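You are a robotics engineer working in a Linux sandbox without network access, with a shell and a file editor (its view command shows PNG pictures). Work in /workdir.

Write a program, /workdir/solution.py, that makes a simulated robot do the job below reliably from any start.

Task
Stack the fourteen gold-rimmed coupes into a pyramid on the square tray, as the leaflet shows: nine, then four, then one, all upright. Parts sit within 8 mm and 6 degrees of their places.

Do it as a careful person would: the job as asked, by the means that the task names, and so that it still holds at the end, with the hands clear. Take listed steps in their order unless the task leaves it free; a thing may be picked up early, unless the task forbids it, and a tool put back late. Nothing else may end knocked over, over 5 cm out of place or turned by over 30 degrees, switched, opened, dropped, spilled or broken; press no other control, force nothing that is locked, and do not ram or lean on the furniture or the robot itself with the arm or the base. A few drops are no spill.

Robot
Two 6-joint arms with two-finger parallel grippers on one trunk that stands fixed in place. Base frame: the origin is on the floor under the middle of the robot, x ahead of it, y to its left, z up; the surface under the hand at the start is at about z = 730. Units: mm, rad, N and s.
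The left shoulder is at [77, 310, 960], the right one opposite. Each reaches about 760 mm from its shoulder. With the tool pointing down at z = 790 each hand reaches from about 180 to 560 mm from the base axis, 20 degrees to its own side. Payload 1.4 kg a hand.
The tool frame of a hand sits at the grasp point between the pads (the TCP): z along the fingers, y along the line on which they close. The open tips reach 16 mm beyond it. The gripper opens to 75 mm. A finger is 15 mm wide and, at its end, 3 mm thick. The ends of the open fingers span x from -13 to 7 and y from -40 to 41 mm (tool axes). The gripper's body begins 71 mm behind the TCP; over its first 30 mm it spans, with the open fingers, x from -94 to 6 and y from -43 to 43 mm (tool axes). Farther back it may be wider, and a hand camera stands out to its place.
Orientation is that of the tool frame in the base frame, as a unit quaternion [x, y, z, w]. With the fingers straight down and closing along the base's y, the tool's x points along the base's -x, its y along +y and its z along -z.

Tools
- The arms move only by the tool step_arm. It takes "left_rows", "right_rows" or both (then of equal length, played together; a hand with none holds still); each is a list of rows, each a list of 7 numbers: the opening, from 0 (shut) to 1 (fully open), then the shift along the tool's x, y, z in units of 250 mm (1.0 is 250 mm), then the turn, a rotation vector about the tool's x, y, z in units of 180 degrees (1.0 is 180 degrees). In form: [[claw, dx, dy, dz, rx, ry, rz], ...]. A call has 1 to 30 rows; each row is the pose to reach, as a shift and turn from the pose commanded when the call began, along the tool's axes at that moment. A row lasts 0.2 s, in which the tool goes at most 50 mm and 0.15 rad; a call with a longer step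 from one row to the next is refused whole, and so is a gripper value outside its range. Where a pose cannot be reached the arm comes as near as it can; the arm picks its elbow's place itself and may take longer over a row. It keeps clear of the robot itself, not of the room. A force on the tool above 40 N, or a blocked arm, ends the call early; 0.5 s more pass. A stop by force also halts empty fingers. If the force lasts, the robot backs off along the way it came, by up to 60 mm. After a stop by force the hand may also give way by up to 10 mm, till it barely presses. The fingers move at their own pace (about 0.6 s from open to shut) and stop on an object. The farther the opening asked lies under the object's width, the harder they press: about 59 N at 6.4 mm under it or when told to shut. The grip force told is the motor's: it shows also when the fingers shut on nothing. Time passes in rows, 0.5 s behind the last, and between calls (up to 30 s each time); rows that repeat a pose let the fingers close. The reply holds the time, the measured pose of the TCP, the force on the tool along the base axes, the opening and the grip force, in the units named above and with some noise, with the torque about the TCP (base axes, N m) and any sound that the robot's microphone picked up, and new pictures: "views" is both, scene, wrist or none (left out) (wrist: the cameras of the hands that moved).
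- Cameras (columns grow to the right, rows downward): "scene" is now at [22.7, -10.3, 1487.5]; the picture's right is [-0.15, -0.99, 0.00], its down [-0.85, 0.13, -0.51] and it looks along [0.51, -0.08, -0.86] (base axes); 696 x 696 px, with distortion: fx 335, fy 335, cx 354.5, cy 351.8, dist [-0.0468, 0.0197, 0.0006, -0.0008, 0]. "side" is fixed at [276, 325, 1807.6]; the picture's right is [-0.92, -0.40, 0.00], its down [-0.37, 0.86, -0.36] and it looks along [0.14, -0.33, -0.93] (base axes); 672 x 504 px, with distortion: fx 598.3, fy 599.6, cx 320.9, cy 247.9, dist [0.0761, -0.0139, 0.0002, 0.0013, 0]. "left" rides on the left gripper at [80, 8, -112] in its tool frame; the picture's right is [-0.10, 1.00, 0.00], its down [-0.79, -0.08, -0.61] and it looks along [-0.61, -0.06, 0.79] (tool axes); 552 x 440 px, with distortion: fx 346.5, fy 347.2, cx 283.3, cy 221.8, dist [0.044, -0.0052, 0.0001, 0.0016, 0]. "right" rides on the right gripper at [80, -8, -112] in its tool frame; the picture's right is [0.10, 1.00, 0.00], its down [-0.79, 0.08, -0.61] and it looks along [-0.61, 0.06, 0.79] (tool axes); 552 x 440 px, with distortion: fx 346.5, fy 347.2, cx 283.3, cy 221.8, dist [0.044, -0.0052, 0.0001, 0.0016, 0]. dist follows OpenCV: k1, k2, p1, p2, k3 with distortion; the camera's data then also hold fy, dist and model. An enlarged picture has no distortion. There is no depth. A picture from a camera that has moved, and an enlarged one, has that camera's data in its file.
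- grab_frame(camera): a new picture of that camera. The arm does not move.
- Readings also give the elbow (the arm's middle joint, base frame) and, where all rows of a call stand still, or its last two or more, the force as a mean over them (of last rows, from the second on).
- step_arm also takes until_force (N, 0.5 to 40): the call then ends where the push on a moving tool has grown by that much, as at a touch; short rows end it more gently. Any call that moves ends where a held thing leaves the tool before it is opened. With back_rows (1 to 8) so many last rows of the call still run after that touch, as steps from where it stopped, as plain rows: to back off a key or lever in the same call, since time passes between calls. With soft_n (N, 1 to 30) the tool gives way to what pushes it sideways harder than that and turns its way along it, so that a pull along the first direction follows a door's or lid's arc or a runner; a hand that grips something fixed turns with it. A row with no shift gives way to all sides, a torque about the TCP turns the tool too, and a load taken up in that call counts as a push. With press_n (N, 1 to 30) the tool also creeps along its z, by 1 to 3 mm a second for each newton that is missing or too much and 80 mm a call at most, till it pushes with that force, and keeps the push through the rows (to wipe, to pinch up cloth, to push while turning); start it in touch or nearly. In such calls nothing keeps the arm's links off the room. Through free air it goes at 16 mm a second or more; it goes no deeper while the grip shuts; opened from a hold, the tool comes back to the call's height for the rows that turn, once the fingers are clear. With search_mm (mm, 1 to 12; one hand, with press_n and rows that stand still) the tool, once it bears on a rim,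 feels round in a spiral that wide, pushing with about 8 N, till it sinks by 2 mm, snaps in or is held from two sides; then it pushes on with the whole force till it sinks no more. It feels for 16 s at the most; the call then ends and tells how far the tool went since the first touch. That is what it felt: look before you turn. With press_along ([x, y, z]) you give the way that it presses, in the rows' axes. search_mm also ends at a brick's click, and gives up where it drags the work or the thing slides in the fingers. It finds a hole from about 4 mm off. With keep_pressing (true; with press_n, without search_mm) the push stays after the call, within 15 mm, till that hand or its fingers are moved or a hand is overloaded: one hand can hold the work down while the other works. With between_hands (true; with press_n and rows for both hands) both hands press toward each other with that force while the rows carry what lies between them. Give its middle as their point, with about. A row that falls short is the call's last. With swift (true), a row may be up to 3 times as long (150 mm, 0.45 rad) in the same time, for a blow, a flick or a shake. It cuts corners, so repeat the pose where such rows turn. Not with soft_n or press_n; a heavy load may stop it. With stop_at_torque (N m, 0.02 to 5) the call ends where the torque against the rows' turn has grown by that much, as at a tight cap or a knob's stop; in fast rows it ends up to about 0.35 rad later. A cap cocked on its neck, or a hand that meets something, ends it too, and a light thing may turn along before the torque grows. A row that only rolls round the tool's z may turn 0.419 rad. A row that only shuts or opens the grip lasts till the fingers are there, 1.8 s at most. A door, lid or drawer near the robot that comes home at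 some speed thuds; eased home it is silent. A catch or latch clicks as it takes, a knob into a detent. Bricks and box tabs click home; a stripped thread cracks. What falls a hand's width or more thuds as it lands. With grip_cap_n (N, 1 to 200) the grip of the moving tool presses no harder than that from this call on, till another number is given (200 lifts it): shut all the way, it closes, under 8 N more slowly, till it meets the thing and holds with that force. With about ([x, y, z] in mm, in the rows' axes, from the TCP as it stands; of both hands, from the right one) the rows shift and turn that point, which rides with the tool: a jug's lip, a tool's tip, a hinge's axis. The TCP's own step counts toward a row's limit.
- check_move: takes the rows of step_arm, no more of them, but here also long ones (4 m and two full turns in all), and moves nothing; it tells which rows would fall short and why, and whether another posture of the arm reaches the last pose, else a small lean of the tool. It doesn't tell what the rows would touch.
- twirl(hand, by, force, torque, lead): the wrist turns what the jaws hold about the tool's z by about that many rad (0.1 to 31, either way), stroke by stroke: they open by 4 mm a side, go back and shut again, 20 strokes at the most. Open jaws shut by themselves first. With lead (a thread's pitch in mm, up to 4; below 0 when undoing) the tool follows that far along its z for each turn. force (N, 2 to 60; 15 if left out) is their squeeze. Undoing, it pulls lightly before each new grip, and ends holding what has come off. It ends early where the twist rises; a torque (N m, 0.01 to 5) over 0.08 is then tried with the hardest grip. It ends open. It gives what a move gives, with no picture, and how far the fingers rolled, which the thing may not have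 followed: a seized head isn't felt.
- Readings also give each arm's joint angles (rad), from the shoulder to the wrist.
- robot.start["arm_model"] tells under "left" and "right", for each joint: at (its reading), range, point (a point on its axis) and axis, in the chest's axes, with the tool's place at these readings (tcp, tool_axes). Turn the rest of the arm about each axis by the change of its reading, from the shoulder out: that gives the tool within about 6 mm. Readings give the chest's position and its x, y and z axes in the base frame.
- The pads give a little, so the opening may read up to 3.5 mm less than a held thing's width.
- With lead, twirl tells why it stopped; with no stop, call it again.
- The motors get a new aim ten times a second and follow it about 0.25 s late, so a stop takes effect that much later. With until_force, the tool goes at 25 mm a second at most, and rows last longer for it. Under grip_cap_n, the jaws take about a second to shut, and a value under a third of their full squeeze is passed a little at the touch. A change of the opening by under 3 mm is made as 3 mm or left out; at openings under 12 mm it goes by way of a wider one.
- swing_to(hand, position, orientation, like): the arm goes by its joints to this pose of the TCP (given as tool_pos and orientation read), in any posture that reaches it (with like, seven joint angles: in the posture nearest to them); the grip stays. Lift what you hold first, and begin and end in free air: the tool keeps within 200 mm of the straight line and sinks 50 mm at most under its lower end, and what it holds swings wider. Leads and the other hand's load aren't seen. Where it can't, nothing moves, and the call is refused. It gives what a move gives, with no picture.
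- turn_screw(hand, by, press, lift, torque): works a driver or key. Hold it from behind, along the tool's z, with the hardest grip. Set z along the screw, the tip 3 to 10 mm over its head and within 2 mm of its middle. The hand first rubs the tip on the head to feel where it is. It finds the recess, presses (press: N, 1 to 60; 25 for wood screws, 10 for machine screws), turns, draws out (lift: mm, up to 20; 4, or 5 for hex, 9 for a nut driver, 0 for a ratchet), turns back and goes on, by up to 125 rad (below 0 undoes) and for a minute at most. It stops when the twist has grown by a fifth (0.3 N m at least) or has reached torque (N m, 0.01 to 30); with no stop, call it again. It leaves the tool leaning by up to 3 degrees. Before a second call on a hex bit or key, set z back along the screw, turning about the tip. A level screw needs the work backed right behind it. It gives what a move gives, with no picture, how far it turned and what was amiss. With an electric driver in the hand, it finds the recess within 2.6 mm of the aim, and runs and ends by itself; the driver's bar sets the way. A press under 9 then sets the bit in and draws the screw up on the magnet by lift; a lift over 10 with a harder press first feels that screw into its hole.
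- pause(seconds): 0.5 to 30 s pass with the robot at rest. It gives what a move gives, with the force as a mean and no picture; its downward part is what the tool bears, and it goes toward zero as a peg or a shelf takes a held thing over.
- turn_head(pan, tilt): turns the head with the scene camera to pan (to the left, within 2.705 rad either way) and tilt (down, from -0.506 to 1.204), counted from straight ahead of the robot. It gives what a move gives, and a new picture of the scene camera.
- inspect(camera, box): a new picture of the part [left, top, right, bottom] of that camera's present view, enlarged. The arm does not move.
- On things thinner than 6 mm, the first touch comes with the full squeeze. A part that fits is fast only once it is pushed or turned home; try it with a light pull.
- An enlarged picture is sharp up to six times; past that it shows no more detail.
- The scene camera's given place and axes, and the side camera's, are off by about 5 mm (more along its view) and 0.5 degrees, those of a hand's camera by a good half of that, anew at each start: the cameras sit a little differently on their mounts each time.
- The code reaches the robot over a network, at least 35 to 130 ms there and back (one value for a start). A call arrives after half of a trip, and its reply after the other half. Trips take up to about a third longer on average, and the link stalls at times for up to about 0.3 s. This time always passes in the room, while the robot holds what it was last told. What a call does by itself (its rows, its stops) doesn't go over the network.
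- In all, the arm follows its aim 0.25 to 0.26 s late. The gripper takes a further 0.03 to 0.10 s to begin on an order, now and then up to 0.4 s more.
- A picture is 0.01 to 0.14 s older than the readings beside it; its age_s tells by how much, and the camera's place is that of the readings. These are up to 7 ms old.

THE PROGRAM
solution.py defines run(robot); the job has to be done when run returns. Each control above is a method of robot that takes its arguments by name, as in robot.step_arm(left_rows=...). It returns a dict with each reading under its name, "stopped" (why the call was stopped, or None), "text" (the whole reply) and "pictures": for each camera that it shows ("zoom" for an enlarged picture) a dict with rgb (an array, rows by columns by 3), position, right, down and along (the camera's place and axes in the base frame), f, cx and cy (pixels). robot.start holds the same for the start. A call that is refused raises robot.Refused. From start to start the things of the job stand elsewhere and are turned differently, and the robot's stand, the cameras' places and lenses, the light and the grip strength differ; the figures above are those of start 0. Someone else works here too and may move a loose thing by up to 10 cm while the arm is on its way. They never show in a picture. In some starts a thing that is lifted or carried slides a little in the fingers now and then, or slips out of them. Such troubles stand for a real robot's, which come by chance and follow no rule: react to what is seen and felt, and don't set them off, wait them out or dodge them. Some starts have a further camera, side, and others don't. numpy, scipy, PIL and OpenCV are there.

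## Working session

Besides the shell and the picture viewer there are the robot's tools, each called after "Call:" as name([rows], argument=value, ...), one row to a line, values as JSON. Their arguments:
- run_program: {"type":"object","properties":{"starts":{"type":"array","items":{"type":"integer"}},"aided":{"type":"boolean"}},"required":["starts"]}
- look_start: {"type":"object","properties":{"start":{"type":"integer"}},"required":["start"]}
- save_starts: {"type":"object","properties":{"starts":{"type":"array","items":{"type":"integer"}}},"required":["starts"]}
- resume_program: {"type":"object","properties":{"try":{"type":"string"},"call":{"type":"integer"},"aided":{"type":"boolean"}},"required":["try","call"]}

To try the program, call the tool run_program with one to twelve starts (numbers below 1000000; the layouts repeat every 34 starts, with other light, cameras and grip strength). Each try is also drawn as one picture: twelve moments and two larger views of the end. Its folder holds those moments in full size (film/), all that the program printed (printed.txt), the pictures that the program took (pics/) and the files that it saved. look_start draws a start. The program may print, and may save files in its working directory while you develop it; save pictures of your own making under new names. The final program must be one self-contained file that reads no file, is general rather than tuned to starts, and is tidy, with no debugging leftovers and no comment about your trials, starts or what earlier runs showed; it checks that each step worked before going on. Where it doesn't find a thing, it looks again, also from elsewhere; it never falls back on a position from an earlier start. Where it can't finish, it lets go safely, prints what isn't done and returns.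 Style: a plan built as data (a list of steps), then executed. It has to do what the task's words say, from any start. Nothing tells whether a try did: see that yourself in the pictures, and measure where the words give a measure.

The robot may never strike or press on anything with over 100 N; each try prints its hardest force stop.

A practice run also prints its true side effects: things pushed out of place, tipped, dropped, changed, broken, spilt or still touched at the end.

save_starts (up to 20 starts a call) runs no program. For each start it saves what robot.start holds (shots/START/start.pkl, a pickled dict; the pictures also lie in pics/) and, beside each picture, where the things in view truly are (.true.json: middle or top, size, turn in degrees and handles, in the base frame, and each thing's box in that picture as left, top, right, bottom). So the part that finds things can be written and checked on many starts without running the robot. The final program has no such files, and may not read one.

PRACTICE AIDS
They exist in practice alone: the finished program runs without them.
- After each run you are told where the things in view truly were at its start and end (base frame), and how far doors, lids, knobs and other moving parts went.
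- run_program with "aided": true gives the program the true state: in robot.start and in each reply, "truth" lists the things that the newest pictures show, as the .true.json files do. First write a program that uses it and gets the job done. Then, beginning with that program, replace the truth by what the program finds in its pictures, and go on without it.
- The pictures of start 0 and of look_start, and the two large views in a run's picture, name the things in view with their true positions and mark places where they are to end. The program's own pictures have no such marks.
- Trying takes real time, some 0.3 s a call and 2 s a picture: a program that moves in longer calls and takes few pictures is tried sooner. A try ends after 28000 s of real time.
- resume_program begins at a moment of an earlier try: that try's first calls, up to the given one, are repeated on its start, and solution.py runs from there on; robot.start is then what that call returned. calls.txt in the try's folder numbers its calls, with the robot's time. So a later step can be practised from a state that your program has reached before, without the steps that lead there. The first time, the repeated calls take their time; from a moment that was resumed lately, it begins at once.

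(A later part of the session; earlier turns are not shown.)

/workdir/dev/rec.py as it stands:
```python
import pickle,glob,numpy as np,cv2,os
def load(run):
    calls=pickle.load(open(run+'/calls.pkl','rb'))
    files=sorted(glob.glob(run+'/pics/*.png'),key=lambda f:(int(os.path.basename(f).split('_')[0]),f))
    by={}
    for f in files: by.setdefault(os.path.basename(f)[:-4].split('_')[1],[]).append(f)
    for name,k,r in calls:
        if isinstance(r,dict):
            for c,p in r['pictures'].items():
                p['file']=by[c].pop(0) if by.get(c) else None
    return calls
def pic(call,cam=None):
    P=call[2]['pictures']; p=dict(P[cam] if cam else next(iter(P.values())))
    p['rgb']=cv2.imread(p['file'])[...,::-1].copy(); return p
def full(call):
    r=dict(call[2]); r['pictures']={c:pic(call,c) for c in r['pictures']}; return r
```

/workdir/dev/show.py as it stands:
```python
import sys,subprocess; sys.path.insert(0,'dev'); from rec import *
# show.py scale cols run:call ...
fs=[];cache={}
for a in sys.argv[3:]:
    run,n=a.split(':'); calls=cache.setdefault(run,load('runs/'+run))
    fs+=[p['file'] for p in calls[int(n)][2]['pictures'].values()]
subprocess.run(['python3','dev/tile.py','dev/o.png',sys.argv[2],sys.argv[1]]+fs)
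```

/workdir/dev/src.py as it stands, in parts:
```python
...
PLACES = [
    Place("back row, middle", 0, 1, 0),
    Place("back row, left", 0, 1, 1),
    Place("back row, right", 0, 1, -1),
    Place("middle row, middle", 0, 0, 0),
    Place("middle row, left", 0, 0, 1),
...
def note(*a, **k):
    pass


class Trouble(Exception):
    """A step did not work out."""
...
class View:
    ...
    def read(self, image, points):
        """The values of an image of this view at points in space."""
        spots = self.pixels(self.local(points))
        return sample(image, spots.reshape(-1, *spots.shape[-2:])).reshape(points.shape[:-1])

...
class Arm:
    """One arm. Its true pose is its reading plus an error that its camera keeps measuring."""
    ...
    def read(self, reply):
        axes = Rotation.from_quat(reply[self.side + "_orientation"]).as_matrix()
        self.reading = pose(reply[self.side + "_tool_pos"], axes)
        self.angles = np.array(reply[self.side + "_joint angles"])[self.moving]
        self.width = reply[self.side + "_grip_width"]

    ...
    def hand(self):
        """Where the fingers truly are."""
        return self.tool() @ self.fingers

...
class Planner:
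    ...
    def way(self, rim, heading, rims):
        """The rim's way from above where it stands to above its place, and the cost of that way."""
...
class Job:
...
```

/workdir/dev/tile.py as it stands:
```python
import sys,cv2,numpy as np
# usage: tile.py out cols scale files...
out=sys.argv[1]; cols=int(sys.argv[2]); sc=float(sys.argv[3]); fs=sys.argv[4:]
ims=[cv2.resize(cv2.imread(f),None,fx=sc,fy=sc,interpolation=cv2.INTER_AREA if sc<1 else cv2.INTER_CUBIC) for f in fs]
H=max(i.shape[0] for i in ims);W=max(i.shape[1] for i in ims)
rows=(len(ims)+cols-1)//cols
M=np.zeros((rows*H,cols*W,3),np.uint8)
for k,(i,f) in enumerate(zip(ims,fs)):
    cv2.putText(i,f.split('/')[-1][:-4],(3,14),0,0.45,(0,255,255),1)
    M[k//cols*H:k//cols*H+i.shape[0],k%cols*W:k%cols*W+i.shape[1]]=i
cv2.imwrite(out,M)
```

View /workdir/dev/o.png

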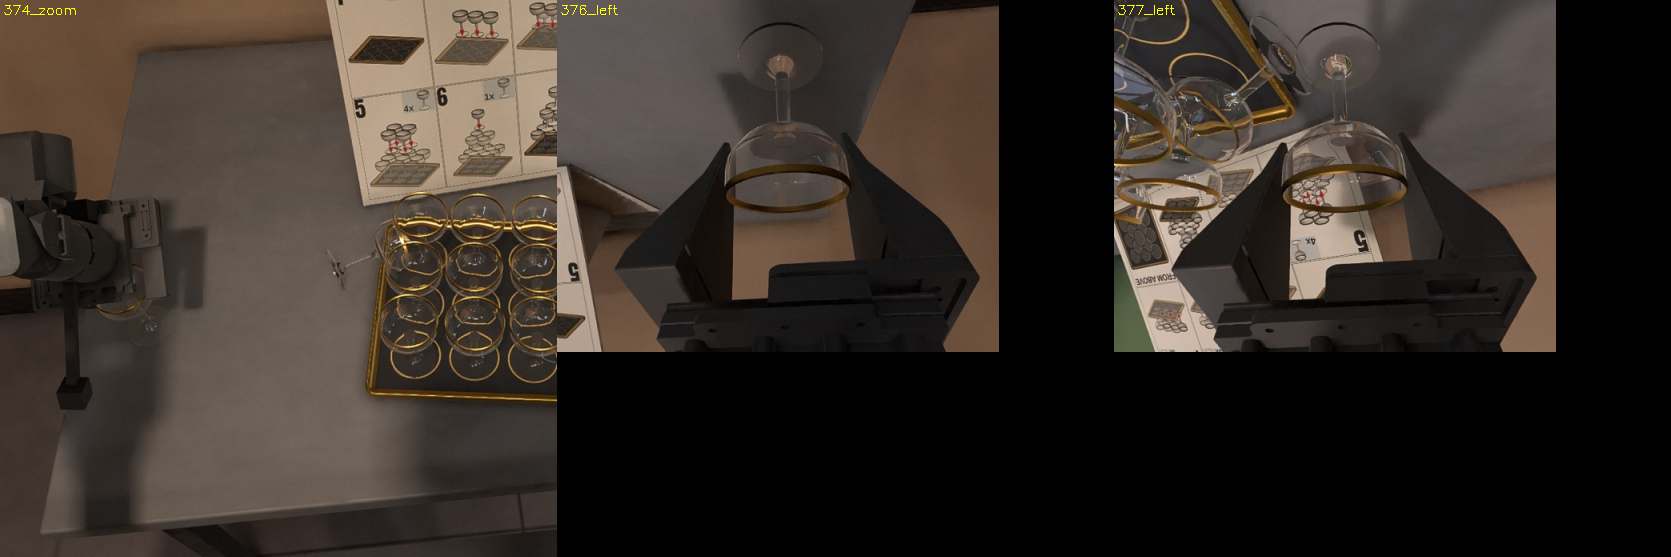

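```bash
cd /workdir && cat > dev/inject2.py <<'EOF'


# ======== development: let coupes go at random moments of the carry, to practise the recovery
_deliver = Job.deliver; _play = Arm.play; _st = dict(count=0, rows=None, rng=None)
def _dropping(self, transfer):
    if _st['rng'] is None:
        _st['rng'] = np.random.default_rng(int(abs(self.table.tray[0, 3]) // 10) + int(abs(self.table.tray[1, 3]) // 5) * 100 + SEED)
        _st['when'] = set(_st['rng'].choice(np.arange(1, 16), 3, replace=False).tolist())
    if transfer.place in PLACES:
        _st['count'] += 1
        if _st['count'] in _st['when']:
            legs = [norm((a - b)[:3, 3]) for a, b in zip(transfer.way, transfer.way[1:])]
            _st['rows'] = int(_st['rng'].uniform(0, 6 + sum(l / 26 + 4 for l in legs)))
    try:
        _deliver(self, transfer)
    finally:
        _st['rows'] = None
def _playing(self, commands, look=False, **options):
    k = _st['rows']
    if k is None or k >= len(commands):
        if k is not None: _st['rows'] -= len(commands)
        return _play(self, commands, look, **options)
    _st['rows'] = None
    part = commands[:k + 2] + commands[k + 1:k + 2] + commands[:k + 2][-1:] * 6
    rows = self.rows(part)
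    for row in rows[self.side + '_rows'][k:]: row[0] = 1.0
    self.read(self.robot.step_arm(**rows)); self.command = part[-1]; self.opening = 1.0
    note('INJECT', _st['count'], (self.hand() @ self.held)[:3, 3])
    raise Trouble('let go on purpose')
Job.deliver = _dropping; Arm.play = _playing
EOF
cat > dev/build_drop.sh <<'EOF'
cd /workdir; (cat dev/src.py; echo "SEED = ${1:-0}"; cat dev/inject2.py dev/wrap.py) > solution.py; python3 -c "import solution"
EOF
sh dev/build_drop.sh 0; df -h /workdir | tail -1; du -sh runs
```

```text
/dev/vda        252G   17G   65G  21% /
16G	runs
```

Call:
run_program(starts=[0,1,2,3,4,5,6,7,8,9,10,11], aided=true)

```text
start 0: the program ran to its end; ended at 868 s after 489 calls; force stops 0; side effects: none; picture: runs/032_start0/film.png
truly, at the start (base frame, mm): square drip tray middle [465.0, -46.0, 737.0], turned -88.0 degrees; gold-rimmed coupe middle [293.0, 128.0, 774.0], turned -92.0 degrees; gold-rimmed coupe middle [396.0, 140.0, 774.0], turned -91.0 degrees; gold-rimmed coupe middle [497.0, 139.0, 774.0], turned -96.0 degrees; gold-rimmed coupe middle [354.0, 275.0, 774.0], turned -94.0 degrees; gold-rimmed coupe middle [440.0, 227.0, 774.0], turned -81.0 degrees; gold-rimmed coupe middle [577.0, 242.0, 774.0], turned -106.0 degrees; gold-rimmed coupe middle [484.0, 340.0, 774.0], turned -73.0 degrees; gold-rimmed coupe middle [312.0, -219.0, 774.0], turned -93.0 degrees; gold-rimmed coupe middle [401.0, -242.0, 774.0], turned -86.0 degrees; gold-rimmed coupe middle [501.0, -244.0, 774.0], turned -60.0 degrees; gold-rimmed coupe middle [336.0, -338.0, 774.0], turned -114.0 degrees; gold-rimmed coupe middle [441.0, -345.0, 774.0], turned -119.0 degrees; gold-rimmed coupe middle [642.0, -258.0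, 774.0], turned -98.0 degrees; gold-rimmed coupe middle [392.0, -483.0, 774.0], turned -105.0 degrees; riser tube middle [520.0, -690.0, 825.0], turned -90.0 degrees
truly, at the end (base frame, mm): square drip tray middle [465.0, -46.0, 737.0], turned -88.0 degrees; gold-rimmed coupe middle [529.0, 24.0, 779.0], turned -103.0 degrees; gold-rimmed coupe middle [396.0, -49.0, 779.0], turned -38.0 degrees; gold-rimmed coupe middle [395.0, 20.0, 779.0], turned 123.0 degrees; gold-rimmed coupe middle [462.0, 23.0, 779.0], turned -131.0 degrees; gold-rimmed coupe middle [496.0, -11.0, 867.0], turned -106.0 degrees; gold-rimmed coupe middle [428.0, -12.0, 867.0], turned -123.0 degrees; gold-rimmed coupe middle [464.0, -45.0, 955.0], turned -118.0 degrees; gold-rimmed coupe middle [533.0, -43.0, 779.0], turned -101.0 degrees; gold-rimmed coupe middle [536.0, -110.0, 779.0], turned -35.0 degrees; gold-rimmed coupe middle [470.0, -114.0, 779.0], turned -13.0 degrees; gold-rimmed coupe middle [466.0, -46.0, 779.0], turned -76.0 degrees; gold-rimmed coupe middle [401.0, -117.0, 779.0], turned -65.0 degrees; gold-rimmed coupe middle [500.0, -80.0, 867.0], turned -40.0 degrees; gold-rimmed coupe middle [431.0, -83.0, 867.0], turned -30.0 degrees; red seal middle [395.0, -730.0, 752.0], turned -90.0 degrees
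set a coupe: back row, right: let go on purpose
set a coupe: back row, right: the coupe is not where it was
set a coupe: middle row, middle: let go on purpose
set a coupe: middle row, right: let go on purpose
set a coupe: top: the hand camera does not show the coupe over its place
The pyramid stands.
real 1457 cpu 66

start 1: the program ran to its end; ended at 710 s after 374 calls; force stops 0; side effects: none; picture: runs/032_start1/film.png
truly, at the start (base frame, mm): square drip tray middle [436.0, -56.0, 737.0], turned -82.0 degrees; gold-rimmed coupe middle [320.0, 131.0, 774.0], turned -100.0 degrees; gold-rimmed coupe middle [448.0, 137.0, 774.0], turned -81.0 degrees; gold-rimmed coupe middle [550.0, 131.0, 774.0], turned -101.0 degrees; gold-rimmed coupe middle [318.0, 229.0, 774.0], turned -65.0 degrees; gold-rimmed coupe middle [417.0, 232.0, 774.0], turned -89.0 degrees; gold-rimmed coupe middle [520.0, 230.0, 774.0], turned -89.0 degrees; gold-rimmed coupe middle [489.0, 328.0, 774.0], turned -109.0 degrees; gold-rimmed coupe middle [332.0, -253.0, 774.0], turned -99.0 degrees; gold-rimmed coupe middle [443.0, -256.0, 774.0], turned -99.0 degrees; gold-rimmed coupe middle [533.0, -262.0, 774.0], turned -88.0 degrees; gold-rimmed coupe middle [295.0, -386.0, 774.0], turned -76.0 degrees; gold-rimmed coupe middle [448.0, -353.0, 774.0], turned -115.0 degrees; gold-rimmed coupe middle [542.0, -371.0, 774.0], turned -101.0 degrees; gold-rimmed coupe middle [491.0, -495.0, 774.0], turned -94.0 degrees; leaflet middle [713.0, -153.0, 863.0], turned -94.0 degrees
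truly, at the end (base frame, mm): square drip tray middle [436.0, -56.0, 737.0], turned -82.0 degrees; gold-rimmed coupe middle [436.0, -57.0, 779.0], turned -82.0 degrees; gold-rimmed coupe middle [492.0, 20.0, 779.0], turned -120.0 degrees; gold-rimmed coupe middle [359.0, 1.0, 779.0], turned -113.0 degrees; gold-rimmed coupe middle [426.0, 11.0, 779.0], turned -73.0 degrees; gold-rimmed coupe middle [370.0, -66.0, 779.0], turned -95.0 degrees; gold-rimmed coupe middle [464.0, -18.0, 867.0], turned -119.0 degrees; gold-rimmed coupe middle [397.0, -27.0, 867.0], turned -131.0 degrees; gold-rimmed coupe middle [503.0, -46.0, 779.0], turned -84.0 degrees; gold-rimmed coupe middle [447.0, -123.0, 779.0], turned -50.0 degrees; gold-rimmed coupe middle [378.0, -133.0, 779.0], turned -36.0 degrees; gold-rimmed coupe middle [512.0, -112.0, 779.0], turned 43.0 degrees; gold-rimmed coupe middle [474.0, -85.0, 867.0], turned -33.0 degrees; gold-rimmed coupe middle [407.0, -95.0, 867.0], turned -40.0 degrees; gold-rimmed coupe middle [436.0, -56.0, 955.0], turned -36.0 degrees; red seal middle [395.0, -730.0, 752.0], turned -90.0 degrees
set a coupe: back row, middle: let go on purpose
set a coupe: back row, left: let go on purpose
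set a coupe: second layer, front right: let go on purpose
The pyramid stands.
real 1162 cpu 35

start 2: the program ran to its end; ended at 561 s after 390 calls; force stops 0; side effects: none; picture: runs/032_start2/film.png
truly, at the start (base frame, mm): square drip tray middle [380.0, -24.0, 737.0], turned -98.0 degrees; gold-rimmed coupe middle [260.0, 159.0, 774.0], turned -94.0 degrees; gold-rimmed coupe middle [404.0, 190.0, 774.0], turned -88.0 degrees; gold-rimmed coupe middle [501.0, 181.0, 774.0], turned -86.0 degrees; gold-rimmed coupe middle [300.0, 316.0, 774.0], turned -97.0 degrees; gold-rimmed coupe middle [395.0, 278.0, 774.0], turned -95.0 degrees; gold-rimmed coupe middle [502.0, 295.0, 774.0], turned -54.0 degrees; gold-rimmed coupe middle [463.0, 398.0, 774.0], turned -87.0 degrees; gold-rimmed coupe middle [280.0, -215.0, 774.0], turned -80.0 degrees; gold-rimmed coupe middle [387.0, -208.0, 774.0], turned -89.0 degrees; gold-rimmed coupe middle [474.0, -219.0, 774.0], turned -90.0 degrees; gold-rimmed coupe middle [294.0, -335.0, 774.0], turned -88.0 degrees; gold-rimmed coupe middle [376.0, -304.0, 774.0], turned -95.0 degrees; gold-rimmed coupe middle [491.0, -318.0, 774.0], turned -120.0 degrees; gold-rimmed coupe middle [431.0, -424.0, 774.0], turned -99.0 degrees; leaflet middle [712.0, -59.0, 863.0], turned -107.0 degrees
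truly, at the end (base frame, mm): square drip tray middle [380.0, -24.0, 737.0], turned -98.0 degrees; gold-rimmed coupe middle [451.0, 33.0, 779.0], turned -95.0 degrees; gold-rimmed coupe middle [387.0, 46.0, 779.0], turned -148.0 degrees; gold-rimmed coupe middle [501.0, 181.0, 774.0], turned -86.0 degrees; gold-rimmed coupe middle [380.0, -24.0, 779.0], turned -174.0 degrees; gold-rimmed coupe middle [336.0, 32.0, 763.0], turned 148.0 degrees; gold-rimmed coupe middle [502.0, 295.0, 774.0], turned -54.0 degrees; gold-rimmed coupe middle [463.0, 398.0, 774.0], turned -87.0 degrees; gold-rimmed coupe middle [446.0, -33.0, 779.0], turned -103.0 degrees; gold-rimmed coupe middle [370.0, -91.0, 779.0], turned -53.0 degrees; gold-rimmed coupe middle [474.0, -219.0, 774.0], turned -90.0 degrees; gold-rimmed coupe middle [439.0, -99.0, 779.0], turned -82.0 degrees; gold-rimmed coupe middle [297.0, -29.0, 779.0], turned -80.0 degrees; gold-rimmed coupe middle [491.0, -318.0, 774.0], turned -120.0 degrees; gold-rimmed coupe middle [431.0, -424.0, 774.0], turned -99.0 degrees; leaflet middle [712.0, -59.0, 863.0], turned -107.0 degrees
set a coupe: front row, middle: let go on purpose
set a coupe: front row, middle: the right arm stopped: it fell short
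set a coupe: front row, middle: let go on purpose
set a coupe: front row, middle: the right arm stopped: it fell short
find the tray and the coupes: the right arm stopped: it fell short
find the tray and the coupes: the right arm stopped: it fell short
find the tray and the coupes: the right arm stopped: it fell short
Not done: find the tray and the coupes; set a coupe: front row, middle; set a coupe: front row, left; set a coupe: front row, right; set a coupe: second layer, back left; set a coupe: second layer, back right; set a coupe: second layer, front left; set a coupe: second layer, front right; set a coupe: top
real 1131 cpu 76

start 3: the program ran to its end; ended at 1182 s after 805 calls; force stops 0; side effects: none; picture: runs/032_start3/film.png
truly, at the start (base frame, mm): square drip tray middle [432.0, -71.0, 737.0], turned -100.0 degrees; gold-rimmed coupe middle [314.0, 122.0, 774.0], turned -72.0 degrees; gold-rimmed coupe middle [455.0, 127.0, 774.0], turned -87.0 degrees; gold-rimmed coupe middle [546.0, 121.0, 774.0], turned -90.0 degrees; gold-rimmed coupe middle [311.0, 226.0, 774.0], turned -71.0 degrees; gold-rimmed coupe middle [445.0, 219.0, 774.0], turned -100.0 degrees; gold-rimmed coupe middle [537.0, 244.0, 774.0], turned -99.0 degrees; gold-rimmed coupe middle [389.0, 339.0, 774.0], turned -87.0 degrees; gold-rimmed coupe middle [343.0, -262.0, 774.0], turned -88.0 degrees; gold-rimmed coupe middle [448.0, -265.0, 774.0], turned -88.0 degrees; gold-rimmed coupe middle [533.0, -262.0, 774.0], turned -85.0 degrees; gold-rimmed coupe middle [313.0, -347.0, 774.0], turned -84.0 degrees; gold-rimmed coupe middle [401.0, -354.0, 774.0], turned -99.0 degrees; gold-rimmed coupe middle [625.0, -305.0, 774.0], turned -110.0 degrees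; gold-rimmed coupe middle [367.0, -450.0, 774.0], turned -92.0 degrees; red seal middle [395.0, -730.0, 752.0], turned -90.0 degrees
truly, at the end (base frame, mm): square drip tray middle [432.0, -71.0, 737.0], turned -100.0 degrees; gold-rimmed coupe middle [510.0, -18.0, 779.0], turned -112.0 degrees; gold-rimmed coupe middle [378.0, 6.0, 779.0], turned -128.0 degrees; gold-rimmed coupe middle [471.0, -44.0, 867.0], turned -167.0 degrees; gold-rimmed coupe middle [445.0, -6.0, 779.0], turned -90.0 degrees; gold-rimmed coupe middle [367.0, -60.0, 779.0], turned -53.0 degrees; gold-rimmed coupe middle [433.0, -70.0, 955.0], turned 150.0 degrees; gold-rimmed coupe middle [404.0, -31.0, 867.0], turned -132.0 degrees; gold-rimmed coupe middle [499.0, -83.0, 779.0], turned -91.0 degrees; gold-rimmed coupe middle [430.0, -72.0, 779.0], turned -76.0 degrees; gold-rimmed coupe middle [422.0, -136.0, 779.0], turned -53.0 degrees; gold-rimmed coupe middle [487.0, -149.0, 779.0], turned 0.0 degrees; gold-rimmed coupe middle [356.0, -124.0, 779.0], turned -54.0 degrees; gold-rimmed coupe middle [459.0, -111.0, 867.0], turned -60.0 degrees; gold-rimmed coupe middle [390.0, -100.0, 867.0], turned -32.0 degrees; red seal middle [395.0, -730.0, 752.0], turned -90.0 degrees
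set a coupe: back row, left: let go on purpose
set a coupe: second layer, back left: let go on purpose
set a coupe: second layer, front left: let go on purpose
The pyramid stands.
real 2018 cpu 153

start 4: the program ran to its end; ended at 682 s after 381 calls; force stops 0; side effects: none; picture: runs/032_start4/film.png
truly, at the start (base frame, mm): square drip tray middle [461.0, -51.0, 737.0], turned -96.0 degrees; gold-rimmed coupe middle [322.0, 129.0, 774.0], turned -91.0 degrees; gold-rimmed coupe middle [438.0, 136.0, 774.0], turned -96.0 degrees; gold-rimmed coupe middle [553.0, 129.0, 774.0], turned -95.0 degrees; gold-rimmed coupe middle [335.0, 245.0, 774.0], turned -80.0 degrees; gold-rimmed coupe middle [443.0, 223.0, 774.0], turned -99.0 degrees; gold-rimmed coupe middle [568.0, 247.0, 774.0], turned -75.0 degrees; gold-rimmed coupe middle [504.0, 342.0, 774.0], turned -87.0 degrees; gold-rimmed coupe middle [339.0, -242.0, 774.0], turned -91.0 degrees; gold-rimmed coupe middle [425.0, -263.0, 774.0], turned -94.0 degrees; gold-rimmed coupe middle [528.0, -244.0, 774.0], turned -103.0 degrees; gold-rimmed coupe middle [298.0, -341.0, 774.0], turned -120.0 degrees; gold-rimmed coupe middle [395.0, -345.0, 774.0], turned -87.0 degrees; gold-rimmed coupe middle [544.0, -361.0, 774.0], turned -77.0 degrees; gold-rimmed coupe middle [344.0, -442.0, 774.0], turned -96.0 degrees; riser tube middle [519.0, -690.0, 825.0], turned -90.0 degrees
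truly, at the end (base frame, mm): square drip tray middle [461.0, -51.0, 737.0], turned -96.0 degrees; gold-rimmed coupe middle [469.0, 17.0, 779.0], turned -112.0 degrees; gold-rimmed coupe middle [533.0, 8.0, 779.0], turned -150.0 degrees; gold-rimmed coupe middle [399.0, 53.0, 785.0], turned -126.0 degrees; gold-rimmed coupe middle [460.0, -50.0, 779.0], turned -104.0 degrees; gold-rimmed coupe middle [393.0, -42.0, 779.0], turned 177.0 degrees; gold-rimmed coupe middle [568.0, 247.0, 774.0], turned -75.0 degrees; gold-rimmed coupe middle [504.0, 342.0, 774.0], turned -87.0 degrees; gold-rimmed coupe middle [529.0, -58.0, 779.0], turned -100.0 degrees; gold-rimmed coupe middle [451.0, -119.0, 779.0], turned -88.0 degrees; gold-rimmed coupe middle [528.0, -244.0, 774.0], turned -103.0 degrees; gold-rimmed coupe middle [519.0, -126.0, 779.0], turned -25.0 degrees; gold-rimmed coupe middle [395.0, -345.0, 774.0], turned -87.0 degrees; gold-rimmed coupe middle [544.0, -361.0, 774.0], turned -77.0 degrees; gold-rimmed coupe middle [344.0, -442.0, 774.0], turned -96.0 degrees; red seal middle [395.0, -730.0, 752.0], turned -90.0 degrees
set a coupe: back row, middle: the coupe is not where it was
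set a coupe: front row, middle: let go on purpose
set a coupe: front row, left: let go on purpose
set a coupe: front row, left: the coupe is not where it was
set a coupe: front row, left: the coupe is not where it was
set a coupe: front row, left: the coupe is not where it was
set a coupe: front row, left: the coupe is not where it was
set a coupe: front row, left: the coupe is not where it was
set a coupe: front row, left: the coupe is not where it was
set a coupe: front row, left: the coupe is not where it was
set a coupe: front row, left: the coupe is not where it was
set a coupe: front row, left: the coupe is not where it was
set a coupe: front row, left: the coupe is not where it was
set a coupe: front row, left: the coupe is not where it was
Not done: set a coupe: front row, left; set a coupe: front row, right; set a coupe: second layer, back left; set a coupe: second layer, back right; set a coupe: second layer, front left; set a coupe: second layer, front right; set a coupe: top
real 1060 cpu 45

start 5: the program ran to its end; ended at 1627 s after 1369 calls; force stops 0; side effects: ct coupe on the floor; ct coupe is still touched; picture: runs/032_start5/film.png
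truly, at the start (base frame, mm): square drip tray middle [470.0, -67.0, 737.0], turned -84.0 degrees; gold-rimmed coupe middle [324.0, 135.0, 774.0], turned -93.0 degrees; gold-rimmed coupe middle [409.0, 140.0, 774.0], turned -95.0 degrees; gold-rimmed coupe middle [537.0, 129.0, 774.0], turned -74.0 degrees; gold-rimmed coupe middle [314.0, 264.0, 774.0], turned -100.0 degrees; gold-rimmed coupe middle [451.0, 234.0, 774.0], turned -87.0 degrees; gold-rimmed coupe middle [542.0, 257.0, 774.0], turned -107.0 degrees; gold-rimmed coupe middle [448.0, 319.0, 774.0], turned -84.0 degrees; gold-rimmed coupe middle [306.0, -247.0, 774.0], turned -100.0 degrees; gold-rimmed coupe middle [407.0, -253.0, 774.0], turned -79.0 degrees; gold-rimmed coupe middle [552.0, -259.0, 774.0], turned -80.0 degrees; gold-rimmed coupe middle [329.0, -358.0, 774.0], turned -79.0 degrees; gold-rimmed coupe middle [422.0, -364.0, 774.0], turned -95.0 degrees; gold-rimmed coupe middle [559.0, -352.0, 774.0], turned -100.0 degrees; gold-rimmed coupe middle [450.0, -451.0, 774.0], turned -95.0 degrees; riser tube middle [520.0, -690.0, 825.0], turned -90.0 degrees
truly, at the end (base frame, mm): square drip tray middle [470.0, -67.0, 737.0], turned -84.0 degrees; gold-rimmed coupe middle [403.0, -74.0, 779.0], turned -81.0 degrees; gold-rimmed coupe middle [471.0, -66.0, 779.0], turned -91.0 degrees; gold-rimmed coupe middle [531.0, 8.0, 779.0], turned -110.0 degrees; gold-rimmed coupe middle [465.0, 0.0, 779.0], turned -96.0 degrees; gold-rimmed coupe middle [398.0, -8.0, 779.0], turned -132.0 degrees; gold-rimmed coupe middle [280.0, -47.0, 759.0], turned -95.0 degrees; gold-rimmed coupe middle [537.0, -61.0, 779.0], turned -109.0 degrees; gold-rimmed coupe middle [409.0, -140.0, 779.0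], turned -35.0 degrees; gold-rimmed coupe middle [544.0, -128.0, 779.0], turned -17.0 degrees; gold-rimmed coupe middle [479.0, -133.0, 779.0], turned -17.0 degrees; gold-rimmed coupe middle [434.0, -37.0, 867.0], turned -51.0 degrees; gold-rimmed coupe middle [450.0, -1255.0, 29.0], turned -167.0 degrees; gold-rimmed coupe middle [439.0, -104.0, 867.0], turned -24.0 degrees; red seal middle [395.0, -730.0, 752.0], turned -90.0 degrees; drying peg middle [395.0, -730.0, 743.0], turned -90.0 degrees
set a coupe: middle row, left: let go on purpose
set a coupe: second layer, front left: let go on purpose
set a coupe: second layer, front left: let go on purpose
set a coupe: top: no coupe can be brought there
set a coupe: top: no coupe can be brought there
set a coupe: top: no coupe can be brought there
set a coupe: top: no coupe can be brought there
set a coupe: front row, middle: no coupe can be brought there
set a coupe: front row, middle: no coupe can be brought there
set a coupe: front row, middle: no coupe can be brought there
set a coupe: front row, middle: no coupe can be brought there
set a coupe: front row, middle: no coupe can be brought there
set a coupe: front row, middle: no coupe can be brought there
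set a coupe: front row, middle: no coupe can be brought there
set a coupe: front row, middle: no coupe can be brought there
set a coupe: front row, middle: no coupe can be brought there
Not done: set a coupe: front row, middle; set a coupe: front row, left; set a coupe: front row, right; set a coupe: second layer, front left; set a coupe: second layer, front right; set a coupe: top
real 3437 cpu 612

start 6: the program ran to its end; ended at 841 s after 487 calls; force stops 0; side effects: none; picture: runs/032_start6/film.png
truly, at the start (base frame, mm): square drip tray middle [447.0, -61.0, 737.0], turned -98.0 degrees; gold-rimmed coupe middle [353.0, 127.0, 774.0], turned -89.0 degrees; gold-rimmed coupe middle [435.0, 125.0, 774.0], turned -90.0 degrees; gold-rimmed coupe middle [551.0, 134.0, 774.0], turned -85.0 degrees; gold-rimmed coupe middle [336.0, 254.0, 774.0], turned -103.0 degrees; gold-rimmed coupe middle [433.0, 225.0, 774.0], turned -99.0 degrees; gold-rimmed coupe middle [587.0, 224.0, 774.0], turned -90.0 degrees; gold-rimmed coupe middle [461.0, 319.0, 774.0], turned -113.0 degrees; gold-rimmed coupe middle [337.0, -259.0, 774.0], turned -90.0 degrees; gold-rimmed coupe middle [450.0, -261.0, 774.0], turned -105.0 degrees; gold-rimmed coupe middle [541.0, -250.0, 774.0], turned -82.0 degrees; gold-rimmed coupe middle [317.0, -352.0, 774.0], turned -77.0 degrees; gold-rimmed coupe middle [417.0, -364.0, 774.0], turned -89.0 degrees; gold-rimmed coupe middle [550.0, -363.0, 774.0], turned -90.0 degrees; gold-rimmed coupe middle [357.0, -458.0, 774.0], turned -88.0 degrees; riser tube middle [519.0, -690.0, 825.0], turned -90.0 degrees
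truly, at the end (base frame, mm): square drip tray middle [447.0, -61.0, 737.0], turned -98.0 degrees; gold-rimmed coupe middle [447.0, -61.0, 779.0], turned -92.0 degrees; gold-rimmed coupe middle [522.0, -4.0, 779.0], turned -114.0 degrees; gold-rimmed coupe middle [389.0, 18.0, 779.0], turned -119.0 degrees; gold-rimmed coupe middle [455.0, 7.0, 779.0], turned -146.0 degrees; gold-rimmed coupe middle [379.0, -51.0, 779.0], turned -124.0 degrees; gold-rimmed coupe middle [486.0, -33.0, 867.0], turned 163.0 degrees; gold-rimmed coupe middle [418.0, -22.0, 867.0], turned -152.0 degrees; gold-rimmed coupe middle [514.0, -70.0, 779.0], turned -59.0 degrees; gold-rimmed coupe middle [503.0, -137.0, 779.0], turned -58.0 degrees; gold-rimmed coupe middle [370.0, -119.0, 779.0], turned -52.0 degrees; gold-rimmed coupe middle [437.0, -128.0, 779.0], turned 53.0 degrees; gold-rimmed coupe middle [477.0, -100.0, 867.0], turned -23.0 degrees; gold-rimmed coupe middle [409.0, -90.0, 867.0], turned -45.0 degrees; gold-rimmed coupe middle [447.0, -60.0, 955.0], turned -29.0 degrees; red seal middle [395.0, -730.0, 752.0], turned -90.0 degrees
set a coupe: back row, middle: let go on purpose
set a coupe: back row, right: the coupe is not where it was
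set a coupe: back row, right: let go on purpose
set a coupe: second layer, back left: let go on purpose
The pyramid stands.
real 1426 cpu 60

start 7: the program ran to its end; ended at 780 s after 534 calls; force stops 0; side effects: none; picture: runs/032_start7/film.png
truly, at the start (base frame, mm): square drip tray middle [491.0, -64.0, 737.0], turned -84.0 degrees; gold-rimmed coupe middle [382.0, 127.0, 774.0], turned -56.0 degrees; gold-rimmed coupe middle [474.0, 120.0, 774.0], turned -88.0 degrees; gold-rimmed coupe middle [560.0, 124.0, 774.0], turned -99.0 degrees; gold-rimmed coupe middle [360.0, 255.0, 774.0], turned -105.0 degrees; gold-rimmed coupe middle [484.0, 231.0, 774.0], turned -94.0 degrees; gold-rimmed coupe middle [628.0, 225.0, 774.0], turned -101.0 degrees; gold-rimmed coupe middle [554.0, 338.0, 774.0], turned -93.0 degrees; gold-rimmed coupe middle [382.0, -258.0, 774.0], turned -113.0 degrees; gold-rimmed coupe middle [480.0, -262.0, 774.0], turned -107.0 degrees; gold-rimmed coupe middle [596.0, -247.0, 774.0], turned -101.0 degrees; gold-rimmed coupe middle [349.0, -385.0, 774.0], turned -65.0 degrees; gold-rimmed coupe middle [484.0, -356.0, 774.0], turned -91.0 degrees; gold-rimmed coupe middle [589.0, -391.0, 774.0], turned -62.0 degrees; gold-rimmed coupe middle [440.0, -483.0, 774.0], turned -72.0 degrees; red seal middle [445.0, -730.0, 752.0], turned -90.0 degrees
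truly, at the end (base frame, mm): square drip tray middle [491.0, -64.0, 737.0], turned -84.0 degrees; gold-rimmed coupe middle [483.0, 3.0, 779.0], turned -66.0 degrees; gold-rimmed coupe middle [490.0, -63.0, 779.0], turned -117.0 degrees; gold-rimmed coupe middle [549.0, 10.0, 779.0], turned -134.0 degrees; gold-rimmed coupe middle [360.0, 255.0, 774.0], turned -105.0 degrees; gold-rimmed coupe middle [418.0, -25.0, 764.0], turned -160.0 degrees; gold-rimmed coupe middle [628.0, 225.0, 774.0], turned -101.0 degrees; gold-rimmed coupe middle [554.0, 338.0, 774.0], turned -93.0 degrees; gold-rimmed coupe middle [497.0, -131.0, 779.0], turned -70.0 degrees; gold-rimmed coupe middle [559.0, -56.0, 779.0], turned -87.0 degrees; gold-rimmed coupe middle [565.0, -124.0, 779.0], turned -39.0 degrees; gold-rimmed coupe middle [349.0, -385.0, 774.0], turned -65.0 degrees; gold-rimmed coupe middle [484.0, -356.0, 774.0], turned -91.0 degrees; gold-rimmed coupe middle [589.0, -391.0, 774.0], turned -62.0 degrees; gold-rimmed coupe middle [440.0, -483.0, 774.0], turned -72.0 degrees
set a coupe: middle row, middle: the left arm stopped: stopped in row 6 (left hand): the held thing left the tool; the commanded pose is now the measured one
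set a coupe: front row, middle: let go on purpose
set a coupe: front row, middle: no coupe can be brought there
set a coupe: front row, middle: no coupe can be brought there
set a coupe: front row, middle: no coupe can be brought there
set a coupe: front row, middle: no coupe can be brought there
set a coupe: front row, middle: no coupe can be brought there
set a coupe: front row, middle: no coupe can be brought there
set a coupe: front row, middle: no coupe can be brought there
set a coupe: front row, middle: no coupe can be brought there
set a coupe: front row, middle: no coupe can be brought there
set a coupe: front row, middle: no coupe can be brought there
set a coupe: front row, middle: no coupe can be brought there
Not done: set a coupe: front row, middle; set a coupe: front row, left; set a coupe: front row, right; set a coupe: second layer, back left; set a coupe: second layer, back right; set a coupe: second layer, front left; set a coupe: second layer, front right; set a coupe: top
real 1487 cpu 272

start 8: the program ran to its end; ended at 750 s after 417 calls; force stops 0; side effects: none; picture: runs/032_start8/film.png
truly, at the start (base frame, mm): square drip tray middle [443.0, -81.0, 737.0], turned -85.0 degrees; gold-rimmed coupe middle [306.0, 131.0, 774.0], turned -120.0 degrees; gold-rimmed coupe middle [450.0, 135.0, 774.0], turned -98.0 degrees; gold-rimmed coupe middle [542.0, 120.0, 774.0], turned -93.0 degrees; gold-rimmed coupe middle [341.0, 229.0, 774.0], turned -87.0 degrees; gold-rimmed coupe middle [437.0, 235.0, 774.0], turned -89.0 degrees; gold-rimmed coupe middle [532.0, 252.0, 774.0], turned -60.0 degrees; gold-rimmed coupe middle [480.0, 345.0, 774.0], turned -88.0 degrees; gold-rimmed coupe middle [312.0, -265.0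, 774.0], turned -90.0 degrees; gold-rimmed coupe middle [450.0, -270.0, 774.0], turned -92.0 degrees; gold-rimmed coupe middle [579.0, -264.0, 774.0], turned -73.0 degrees; gold-rimmed coupe middle [307.0, -370.0, 774.0], turned -106.0 degrees; gold-rimmed coupe middle [402.0, -353.0, 774.0], turned -91.0 degrees; gold-rimmed coupe middle [501.0, -356.0, 774.0], turned -85.0 degrees; gold-rimmed coupe middle [560.0, -482.0, 774.0], turned -78.0 degrees; leaflet middle [732.0, 37.0, 863.0], turned -95.0 degrees
truly, at the end (base frame, mm): square drip tray middle [443.0, -81.0, 737.0], turned -85.0 degrees; gold-rimmed coupe middle [505.0, -8.0, 779.0], turned -138.0 degrees; gold-rimmed coupe middle [438.0, -14.0, 779.0], turned -115.0 degrees; gold-rimmed coupe middle [376.0, -87.0, 779.0], turned -94.0 degrees; gold-rimmed coupe middle [442.0, -80.0, 779.0], turned -95.0 degrees; gold-rimmed coupe middle [367.0, -16.0, 779.0], turned -130.0 degrees; gold-rimmed coupe middle [474.0, -44.0, 867.0], turned -95.0 degrees; gold-rimmed coupe middle [405.0, -50.0, 867.0], turned -102.0 degrees; gold-rimmed coupe middle [510.0, -75.0, 779.0], turned -93.0 degrees; gold-rimmed coupe middle [449.0, -148.0, 779.0], turned -54.0 degrees; gold-rimmed coupe middle [478.0, -112.0, 867.0], turned -6.0 degrees; gold-rimmed coupe middle [516.0, -142.0, 779.0], turned -2.0 degrees; gold-rimmed coupe middle [381.0, -153.0, 779.0], turned -32.0 degrees; gold-rimmed coupe middle [410.0, -115.0, 867.0], turned -28.0 degrees; gold-rimmed coupe middle [442.0, -80.0, 955.0], turned -27.0 degrees; red seal middle [395.0, -730.0, 752.0], turned -90.0 degrees
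set a coupe: front row, middle: the coupe is not where it was
set a coupe: second layer, back right: let go on purpose
set a coupe: second layer, back right: let go on purpose
set a coupe: second layer, front left: let go on purpose
The pyramid stands.
real 1292 cpu 40

start 9: the program ran to its end; ended at 850 s after 484 calls; force stops 0; side effects: none; picture: runs/032_start9/film.png
truly, at the start (base frame, mm): square drip tray middle [426.0, -67.0, 737.0], turned -82.0 degrees; gold-rimmed coupe middle [347.0, 122.0, 774.0], turned -104.0 degrees; gold-rimmed coupe middle [441.0, 136.0, 774.0], turned -85.0 degrees; gold-rimmed coupe middle [583.0, 132.0, 774.0], turned -95.0 degrees; gold-rimmed coupe middle [344.0, 243.0, 774.0], turned -85.0 degrees; gold-rimmed coupe middle [454.0, 225.0, 774.0], turned -96.0 degrees; gold-rimmed coupe middle [554.0, 248.0, 774.0], turned -58.0 degrees; gold-rimmed coupe middle [459.0, 340.0, 774.0], turned -82.0 degrees; gold-rimmed coupe middle [296.0, -247.0, 774.0], turned -88.0 degrees; gold-rimmed coupe middle [411.0, -259.0, 774.0], turned -101.0 degrees; gold-rimmed coupe middle [536.0, -253.0, 774.0], turned -85.0 degrees; gold-rimmed coupe middle [299.0, -338.0, 774.0], turned -104.0 degrees; gold-rimmed coupe middle [422.0, -355.0, 774.0], turned -99.0 degrees; gold-rimmed coupe middle [510.0, -362.0, 774.0], turned -90.0 degrees; gold-rimmed coupe middle [563.0, -469.0, 774.0], turned -75.0 degrees; leaflet middle [738.0, -148.0, 863.0], turned -76.0 degrees
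truly, at the end (base frame, mm): square drip tray middle [426.0, -67.0, 737.0], turned -82.0 degrees; gold-rimmed coupe middle [347.0, -7.0, 779.0], turned -131.0 degrees; gold-rimmed coupe middle [483.0, 9.0, 779.0], turned -132.0 degrees; gold-rimmed coupe middle [454.0, -29.0, 867.0], turned -154.0 degrees; gold-rimmed coupe middle [357.0, -74.0, 779.0], turned -117.0 degrees; gold-rimmed coupe middle [416.0, 0.0, 779.0], turned -123.0 degrees; gold-rimmed coupe middle [424.0, -64.0, 955.0], turned -96.0 degrees; gold-rimmed coupe middle [387.0, -38.0, 867.0], turned -108.0 degrees; gold-rimmed coupe middle [492.0, -58.0, 779.0], turned -109.0 degrees; gold-rimmed coupe middle [426.0, -69.0, 779.0], turned -76.0 degrees; gold-rimmed coupe middle [434.0, -135.0, 779.0], turned -41.0 degrees; gold-rimmed coupe middle [500.0, -126.0, 779.0], turned 3.0 degrees; gold-rimmed coupe middle [369.0, -144.0, 779.0], turned -41.0 degrees; gold-rimmed coupe middle [463.0, -96.0, 867.0], turned -12.0 degrees; gold-rimmed coupe middle [396.0, -106.0, 867.0], turned -6.0 degrees; red seal middle [395.0, -730.0, 752.0], turned -90.0 degrees
set a coupe: middle row, middle: let go on purpose
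set a coupe: second layer, back left: let go on purpose
set a coupe: second layer, back left: let go on purpose
The pyramid stands.
real 1402 cpu 67

start 10: the program ran to its end; ended at 1935 s after 1700 calls; force stops 0; side effects: none; picture: runs/032_start10/film.png
truly, at the start (base frame, mm): square drip tray middle [446.0, -77.0, 737.0], turned -94.0 degrees; gold-rimmed coupe middle [289.0, 125.0, 774.0], turned -95.0 degrees; gold-rimmed coupe middle [409.0, 125.0, 774.0], turned -93.0 degrees; gold-rimmed coupe middle [613.0, 132.0, 774.0], turned -67.0 degrees; gold-rimmed coupe middle [314.0, 220.0, 774.0], turned -107.0 degrees; gold-rimmed coupe middle [429.0, 216.0, 774.0], turned -100.0 degrees; gold-rimmed coupe middle [521.0, 151.0, 774.0], turned -80.0 degrees; gold-rimmed coupe middle [560.0, 328.0, 774.0], turned -106.0 degrees; gold-rimmed coupe middle [337.0, -258.0, 774.0], turned -88.0 degrees; gold-rimmed coupe middle [448.0, -268.0, 774.0], turned -93.0 degrees; gold-rimmed coupe middle [573.0, -262.0, 774.0], turned -86.0 degrees; gold-rimmed coupe middle [289.0, -343.0, 774.0], turned -95.0 degrees; gold-rimmed coupe middle [449.0, -361.0, 774.0], turned -78.0 degrees; gold-rimmed coupe middle [545.0, -349.0, 774.0], turned -75.0 degrees; gold-rimmed coupe middle [426.0, -460.0, 774.0], turned -64.0 degrees; red seal middle [395.0, -730.0, 752.0], turned -90.0 degrees
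truly, at the end (base frame, mm): square drip tray middle [446.0, -77.0, 737.0], turned -94.0 degrees; gold-rimmed coupe middle [447.0, -78.0, 779.0], turned -73.0 degrees; gold-rimmed coupe middle [377.0, -74.0, 779.0], turned -108.0 degrees; gold-rimmed coupe middle [382.0, -4.0, 779.0], turned -98.0 degrees; gold-rimmed coupe middle [451.0, -9.0, 779.0], turned -124.0 degrees; gold-rimmed coupe middle [307.0, 0.0, 760.0], turned -72.0 degrees; gold-rimmed coupe middle [519.0, -15.0, 779.0], turned -127.0 degrees; gold-rimmed coupe middle [482.0, -46.0, 867.0], turned -147.0 degrees; gold-rimmed coupe middle [513.0, -82.0, 779.0], turned -71.0 degrees; gold-rimmed coupe middle [441.0, -147.0, 779.0], turned 41.0 degrees; gold-rimmed coupe middle [477.0, -113.0, 867.0], turned -10.0 degrees; gold-rimmed coupe middle [509.0, -149.0, 779.0], turned -60.0 degrees; gold-rimmed coupe middle [374.0, -141.0, 779.0], turned -28.0 degrees; gold-rimmed coupe middle [414.0, -43.0, 867.0], turned 56.0 degrees; gold-rimmed coupe middle [408.0, -111.0, 867.0], turned -2.0 degrees; red seal middle [395.0, -730.0, 752.0], turned -90.0 degrees
set a coupe: back row, right: let go on purpose
set a coupe: middle row, right: let go on purpose
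set a coupe: front row, left: let go on purpose
set a coupe: top: no coupe can be brought there
set a coupe: top: no coupe can be brought there
set a coupe: top: no coupe can be brought there
set a coupe: top: no coupe can be brought there
set a coupe: top: no coupe can be brought there
set a coupe: top: no coupe can be brought there
set a coupe: top: no coupe can be brought there
set a coupe: back row, right: the tray is not in sight
find the tray and the coupes: the tray is not in sight
set a coupe: back row, right: no coupe can be brought there
set a coupe: back row, right: no coupe can be brought there
set a coupe: back row, right: no coupe can be brought there
set a coupe: back row, left: the tray is not in sight
set a coupe: top: no coupe can be brought there
set a coupe: top: no coupe can be brought there
set a coupe: top: no coupe can be brought there
set a coupe: top: no coupe can be brought there
set a coupe: top: no coupe can be brought there
Not done: set a coupe: top
real 3624 cpu 418

start 11: the program ran to its end; ended at 820 s after 477 calls; force stops 0; side effects: none; picture: runs/032_start11/film.png
truly, at the start (base frame, mm): square drip tray middle [394.0, -12.0, 737.0], turned -85.0 degrees; gold-rimmed coupe middle [280.0, 165.0, 774.0], turned -95.0 degrees; gold-rimmed coupe middle [374.0, 165.0, 774.0], turned -86.0 degrees; gold-rimmed coupe middle [461.0, 182.0, 774.0], turned -104.0 degrees; gold-rimmed coupe middle [262.0, 265.0, 774.0], turned -95.0 degrees; gold-rimmed coupe middle [368.0, 271.0, 774.0], turned -100.0 degrees; gold-rimmed coupe middle [468.0, 274.0, 774.0], turned -94.0 degrees; gold-rimmed coupe middle [474.0, 374.0, 774.0], turned -105.0 degrees; gold-rimmed coupe middle [277.0, -211.0, 774.0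], turned -77.0 degrees; gold-rimmed coupe middle [370.0, -209.0, 774.0], turned -100.0 degrees; gold-rimmed coupe middle [471.0, -207.0, 774.0], turned -87.0 degrees; gold-rimmed coupe middle [271.0, -333.0, 774.0], turned -74.0 degrees; gold-rimmed coupe middle [358.0, -314.0, 774.0], turned -92.0 degrees; gold-rimmed coupe middle [527.0, -327.0, 774.0], turned -79.0 degrees; gold-rimmed coupe middle [420.0, -403.0, 774.0], turned -111.0 degrees; riser tube middle [470.0, -640.0, 825.0], turned -90.0 degrees
truly, at the end (base frame, mm): square drip tray middle [394.0, -12.0, 737.0], turned -85.0 degrees; gold-rimmed coupe middle [456.0, 61.0, 779.0], turned -99.0 degrees; gold-rimmed coupe middle [387.0, 55.0, 779.0], turned -109.0 degrees; gold-rimmed coupe middle [424.0, 25.0, 867.0], turned -104.0 degrees; gold-rimmed coupe middle [394.0, -11.0, 779.0], turned -33.0 degrees; gold-rimmed coupe middle [319.0, 50.0, 779.0], turned -153.0 degrees; gold-rimmed coupe middle [358.0, 18.0, 867.0], turned -113.0 degrees; gold-rimmed coupe middle [393.0, -12.0, 955.0], turned -158.0 degrees; gold-rimmed coupe middle [461.0, -6.0, 779.0], turned -91.0 degrees; gold-rimmed coupe middle [399.0, -81.0, 779.0], turned -69.0 degrees; gold-rimmed coupe middle [331.0, -86.0, 779.0], turned -50.0 degrees; gold-rimmed coupe middle [467.0, -73.0, 779.0], turned -59.0 degrees; gold-rimmed coupe middle [327.0, -19.0, 779.0], turned -56.0 degrees; gold-rimmed coupe middle [430.0, -44.0, 867.0], turned 119.0 degrees; gold-rimmed coupe middle [361.0, -51.0, 867.0], turned -48.0 degrees; riser tube middle [470.0, -640.0, 825.0], turned -90.0 degrees
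set a coupe: middle row, middle: let go on purpose
set a coupe: front row, middle: let go on purpose
set a coupe: second layer, back right: let go on purpose
The pyramid stands.
real 1424 cpu 62
```

```bash
cd /workdir && cp dev/final_v7.py solution.py && for s in 2 4 7 10; do echo "== $s"; grep "INJECT\|RIGHTING\|TURNING\|RELAY\|survey\|TEXT step" runs/032_start$s/log.txt | sed 's/placed.*//' | awk '{k=$0; sub(/^\[[^]]*\]/,"",k); if(k!=p) print; p=k}' | awk '/INJECT/{f=1} f' | cut -c1-150 | tail -9; done
python3 - <<'EOF'
import sys,re,subprocess; sys.path.insert(0,'dev')
from rec import *
args=[]
for s in (2,4,7,10):
    run=f'032_start{s}'; L=open(f'runs/{run}/log.txt').read()
    k=int(re.findall(r'\[(\d+) \d+s\] INJECT',L)[-1]); calls=load('runs/'+run)
    while calls[k][0]!='inspect': k+=1
    args.append(f'{run}:{k}')
print(args); subprocess.run(['python3','dev/show.py','0.6','4']+args)
EOF
```

```text
== 2
[258 416s] survey loose 7 fallen 0 
[311 470s] INJECT 9 [293.03 -60.18 847.74]
[324 480s] survey loose 6 fallen 0 
[379 549s] TEXT step_arm ["right hand out of reach, approached as far as the arm can: row 3 (row 3: the arm would meet the robot's body; short by 5.0 
[380 550s] TEXT step_arm ["right hand out of reach, approached as far as the arm can: row 2 (row 2: the arm would meet the robot's body; short by 4.0 
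[381 551s] TEXT step_arm ["right hand out of reach, approached as far as the arm can: row 1 (row 1: the arm would meet the robot's body; short by 4.0 
[382 552s] TEXT step_arm ["right hand out of reach, approached as far as the arm can: row 1 (row 1: the arm would meet the robot's body; short by 3.0 
[385 556s] TEXT step_arm ["right hand out of reach, approached as far as the arm can: row 2 (row 2: the arm would meet the robot's body; short by 8.0 
[387 559s] TEXT step_arm ["right hand out of reach, approached as far as the arm can: row 1 (row 1: the arm would meet the robot's body; short by 9.0 
== 4
[180 324s] INJECT 7 [446.89 230.21 844.71]
[192 330s] survey loose 7 fallen 1 
[195 330s] TURNING left [-0.91  0.   -0.42] [334.29 248.09 763.65] 170.86 [408.85 227.02 764.07] 168.22
[222 372s] survey loose 7 fallen 1 
[224 372s] RIGHTING left [-0.64  0.   -0.77] [409.08 233.36 763.7 ] 166.22 [408.84 227.04 819.57] -86.78
[244 416s] survey loose 8 fallen 0 
[265 455s] survey loose 7 fallen 0 
[275 478s] INJECT 9 [405.34  65.42 851.36]
[280 486s] survey loose 6 fallen 0 
== 7
[420 627s] survey loose 7 fallen 1 
[436 656s] survey loose 7 fallen 0 
[449 667s] survey loose 7 fallen 1 
[464 691s] survey loose 7 fallen 0 
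[477 703s] survey loose 7 fallen 1 
[492 729s] survey loose 7 fallen 0 
[505 740s] survey loose 7 fallen 1 
[520 764s] survey loose 7 fallen 0 
[534 775s] survey loose 7 fallen 1 
== 10
[716 1022s] survey loose 1 fallen 0 
[782 1098s] survey loose 0 fallen 0 
[1072 1320s] survey loose 5 fallen 0 
[1157 1423s] survey loose 0 fallen 1 
[1173 1433s] RIGHTING right [ 0.89  0.   -0.45] [ 502.93 -344.28  757.04] -93.46 [ 483.63 -346.74  812.55] -81.3
[1201 1482s] survey loose 1 fallen 0 
[1364 1602s] survey loose 4 fallen 0 
[1434 1694s] survey loose 1 fallen 0 
[1483 1764s] survey loose 0 fallen 0 
['032_start2:315', '032_start4:278', '032_start7:196', '032_start10:362']
```

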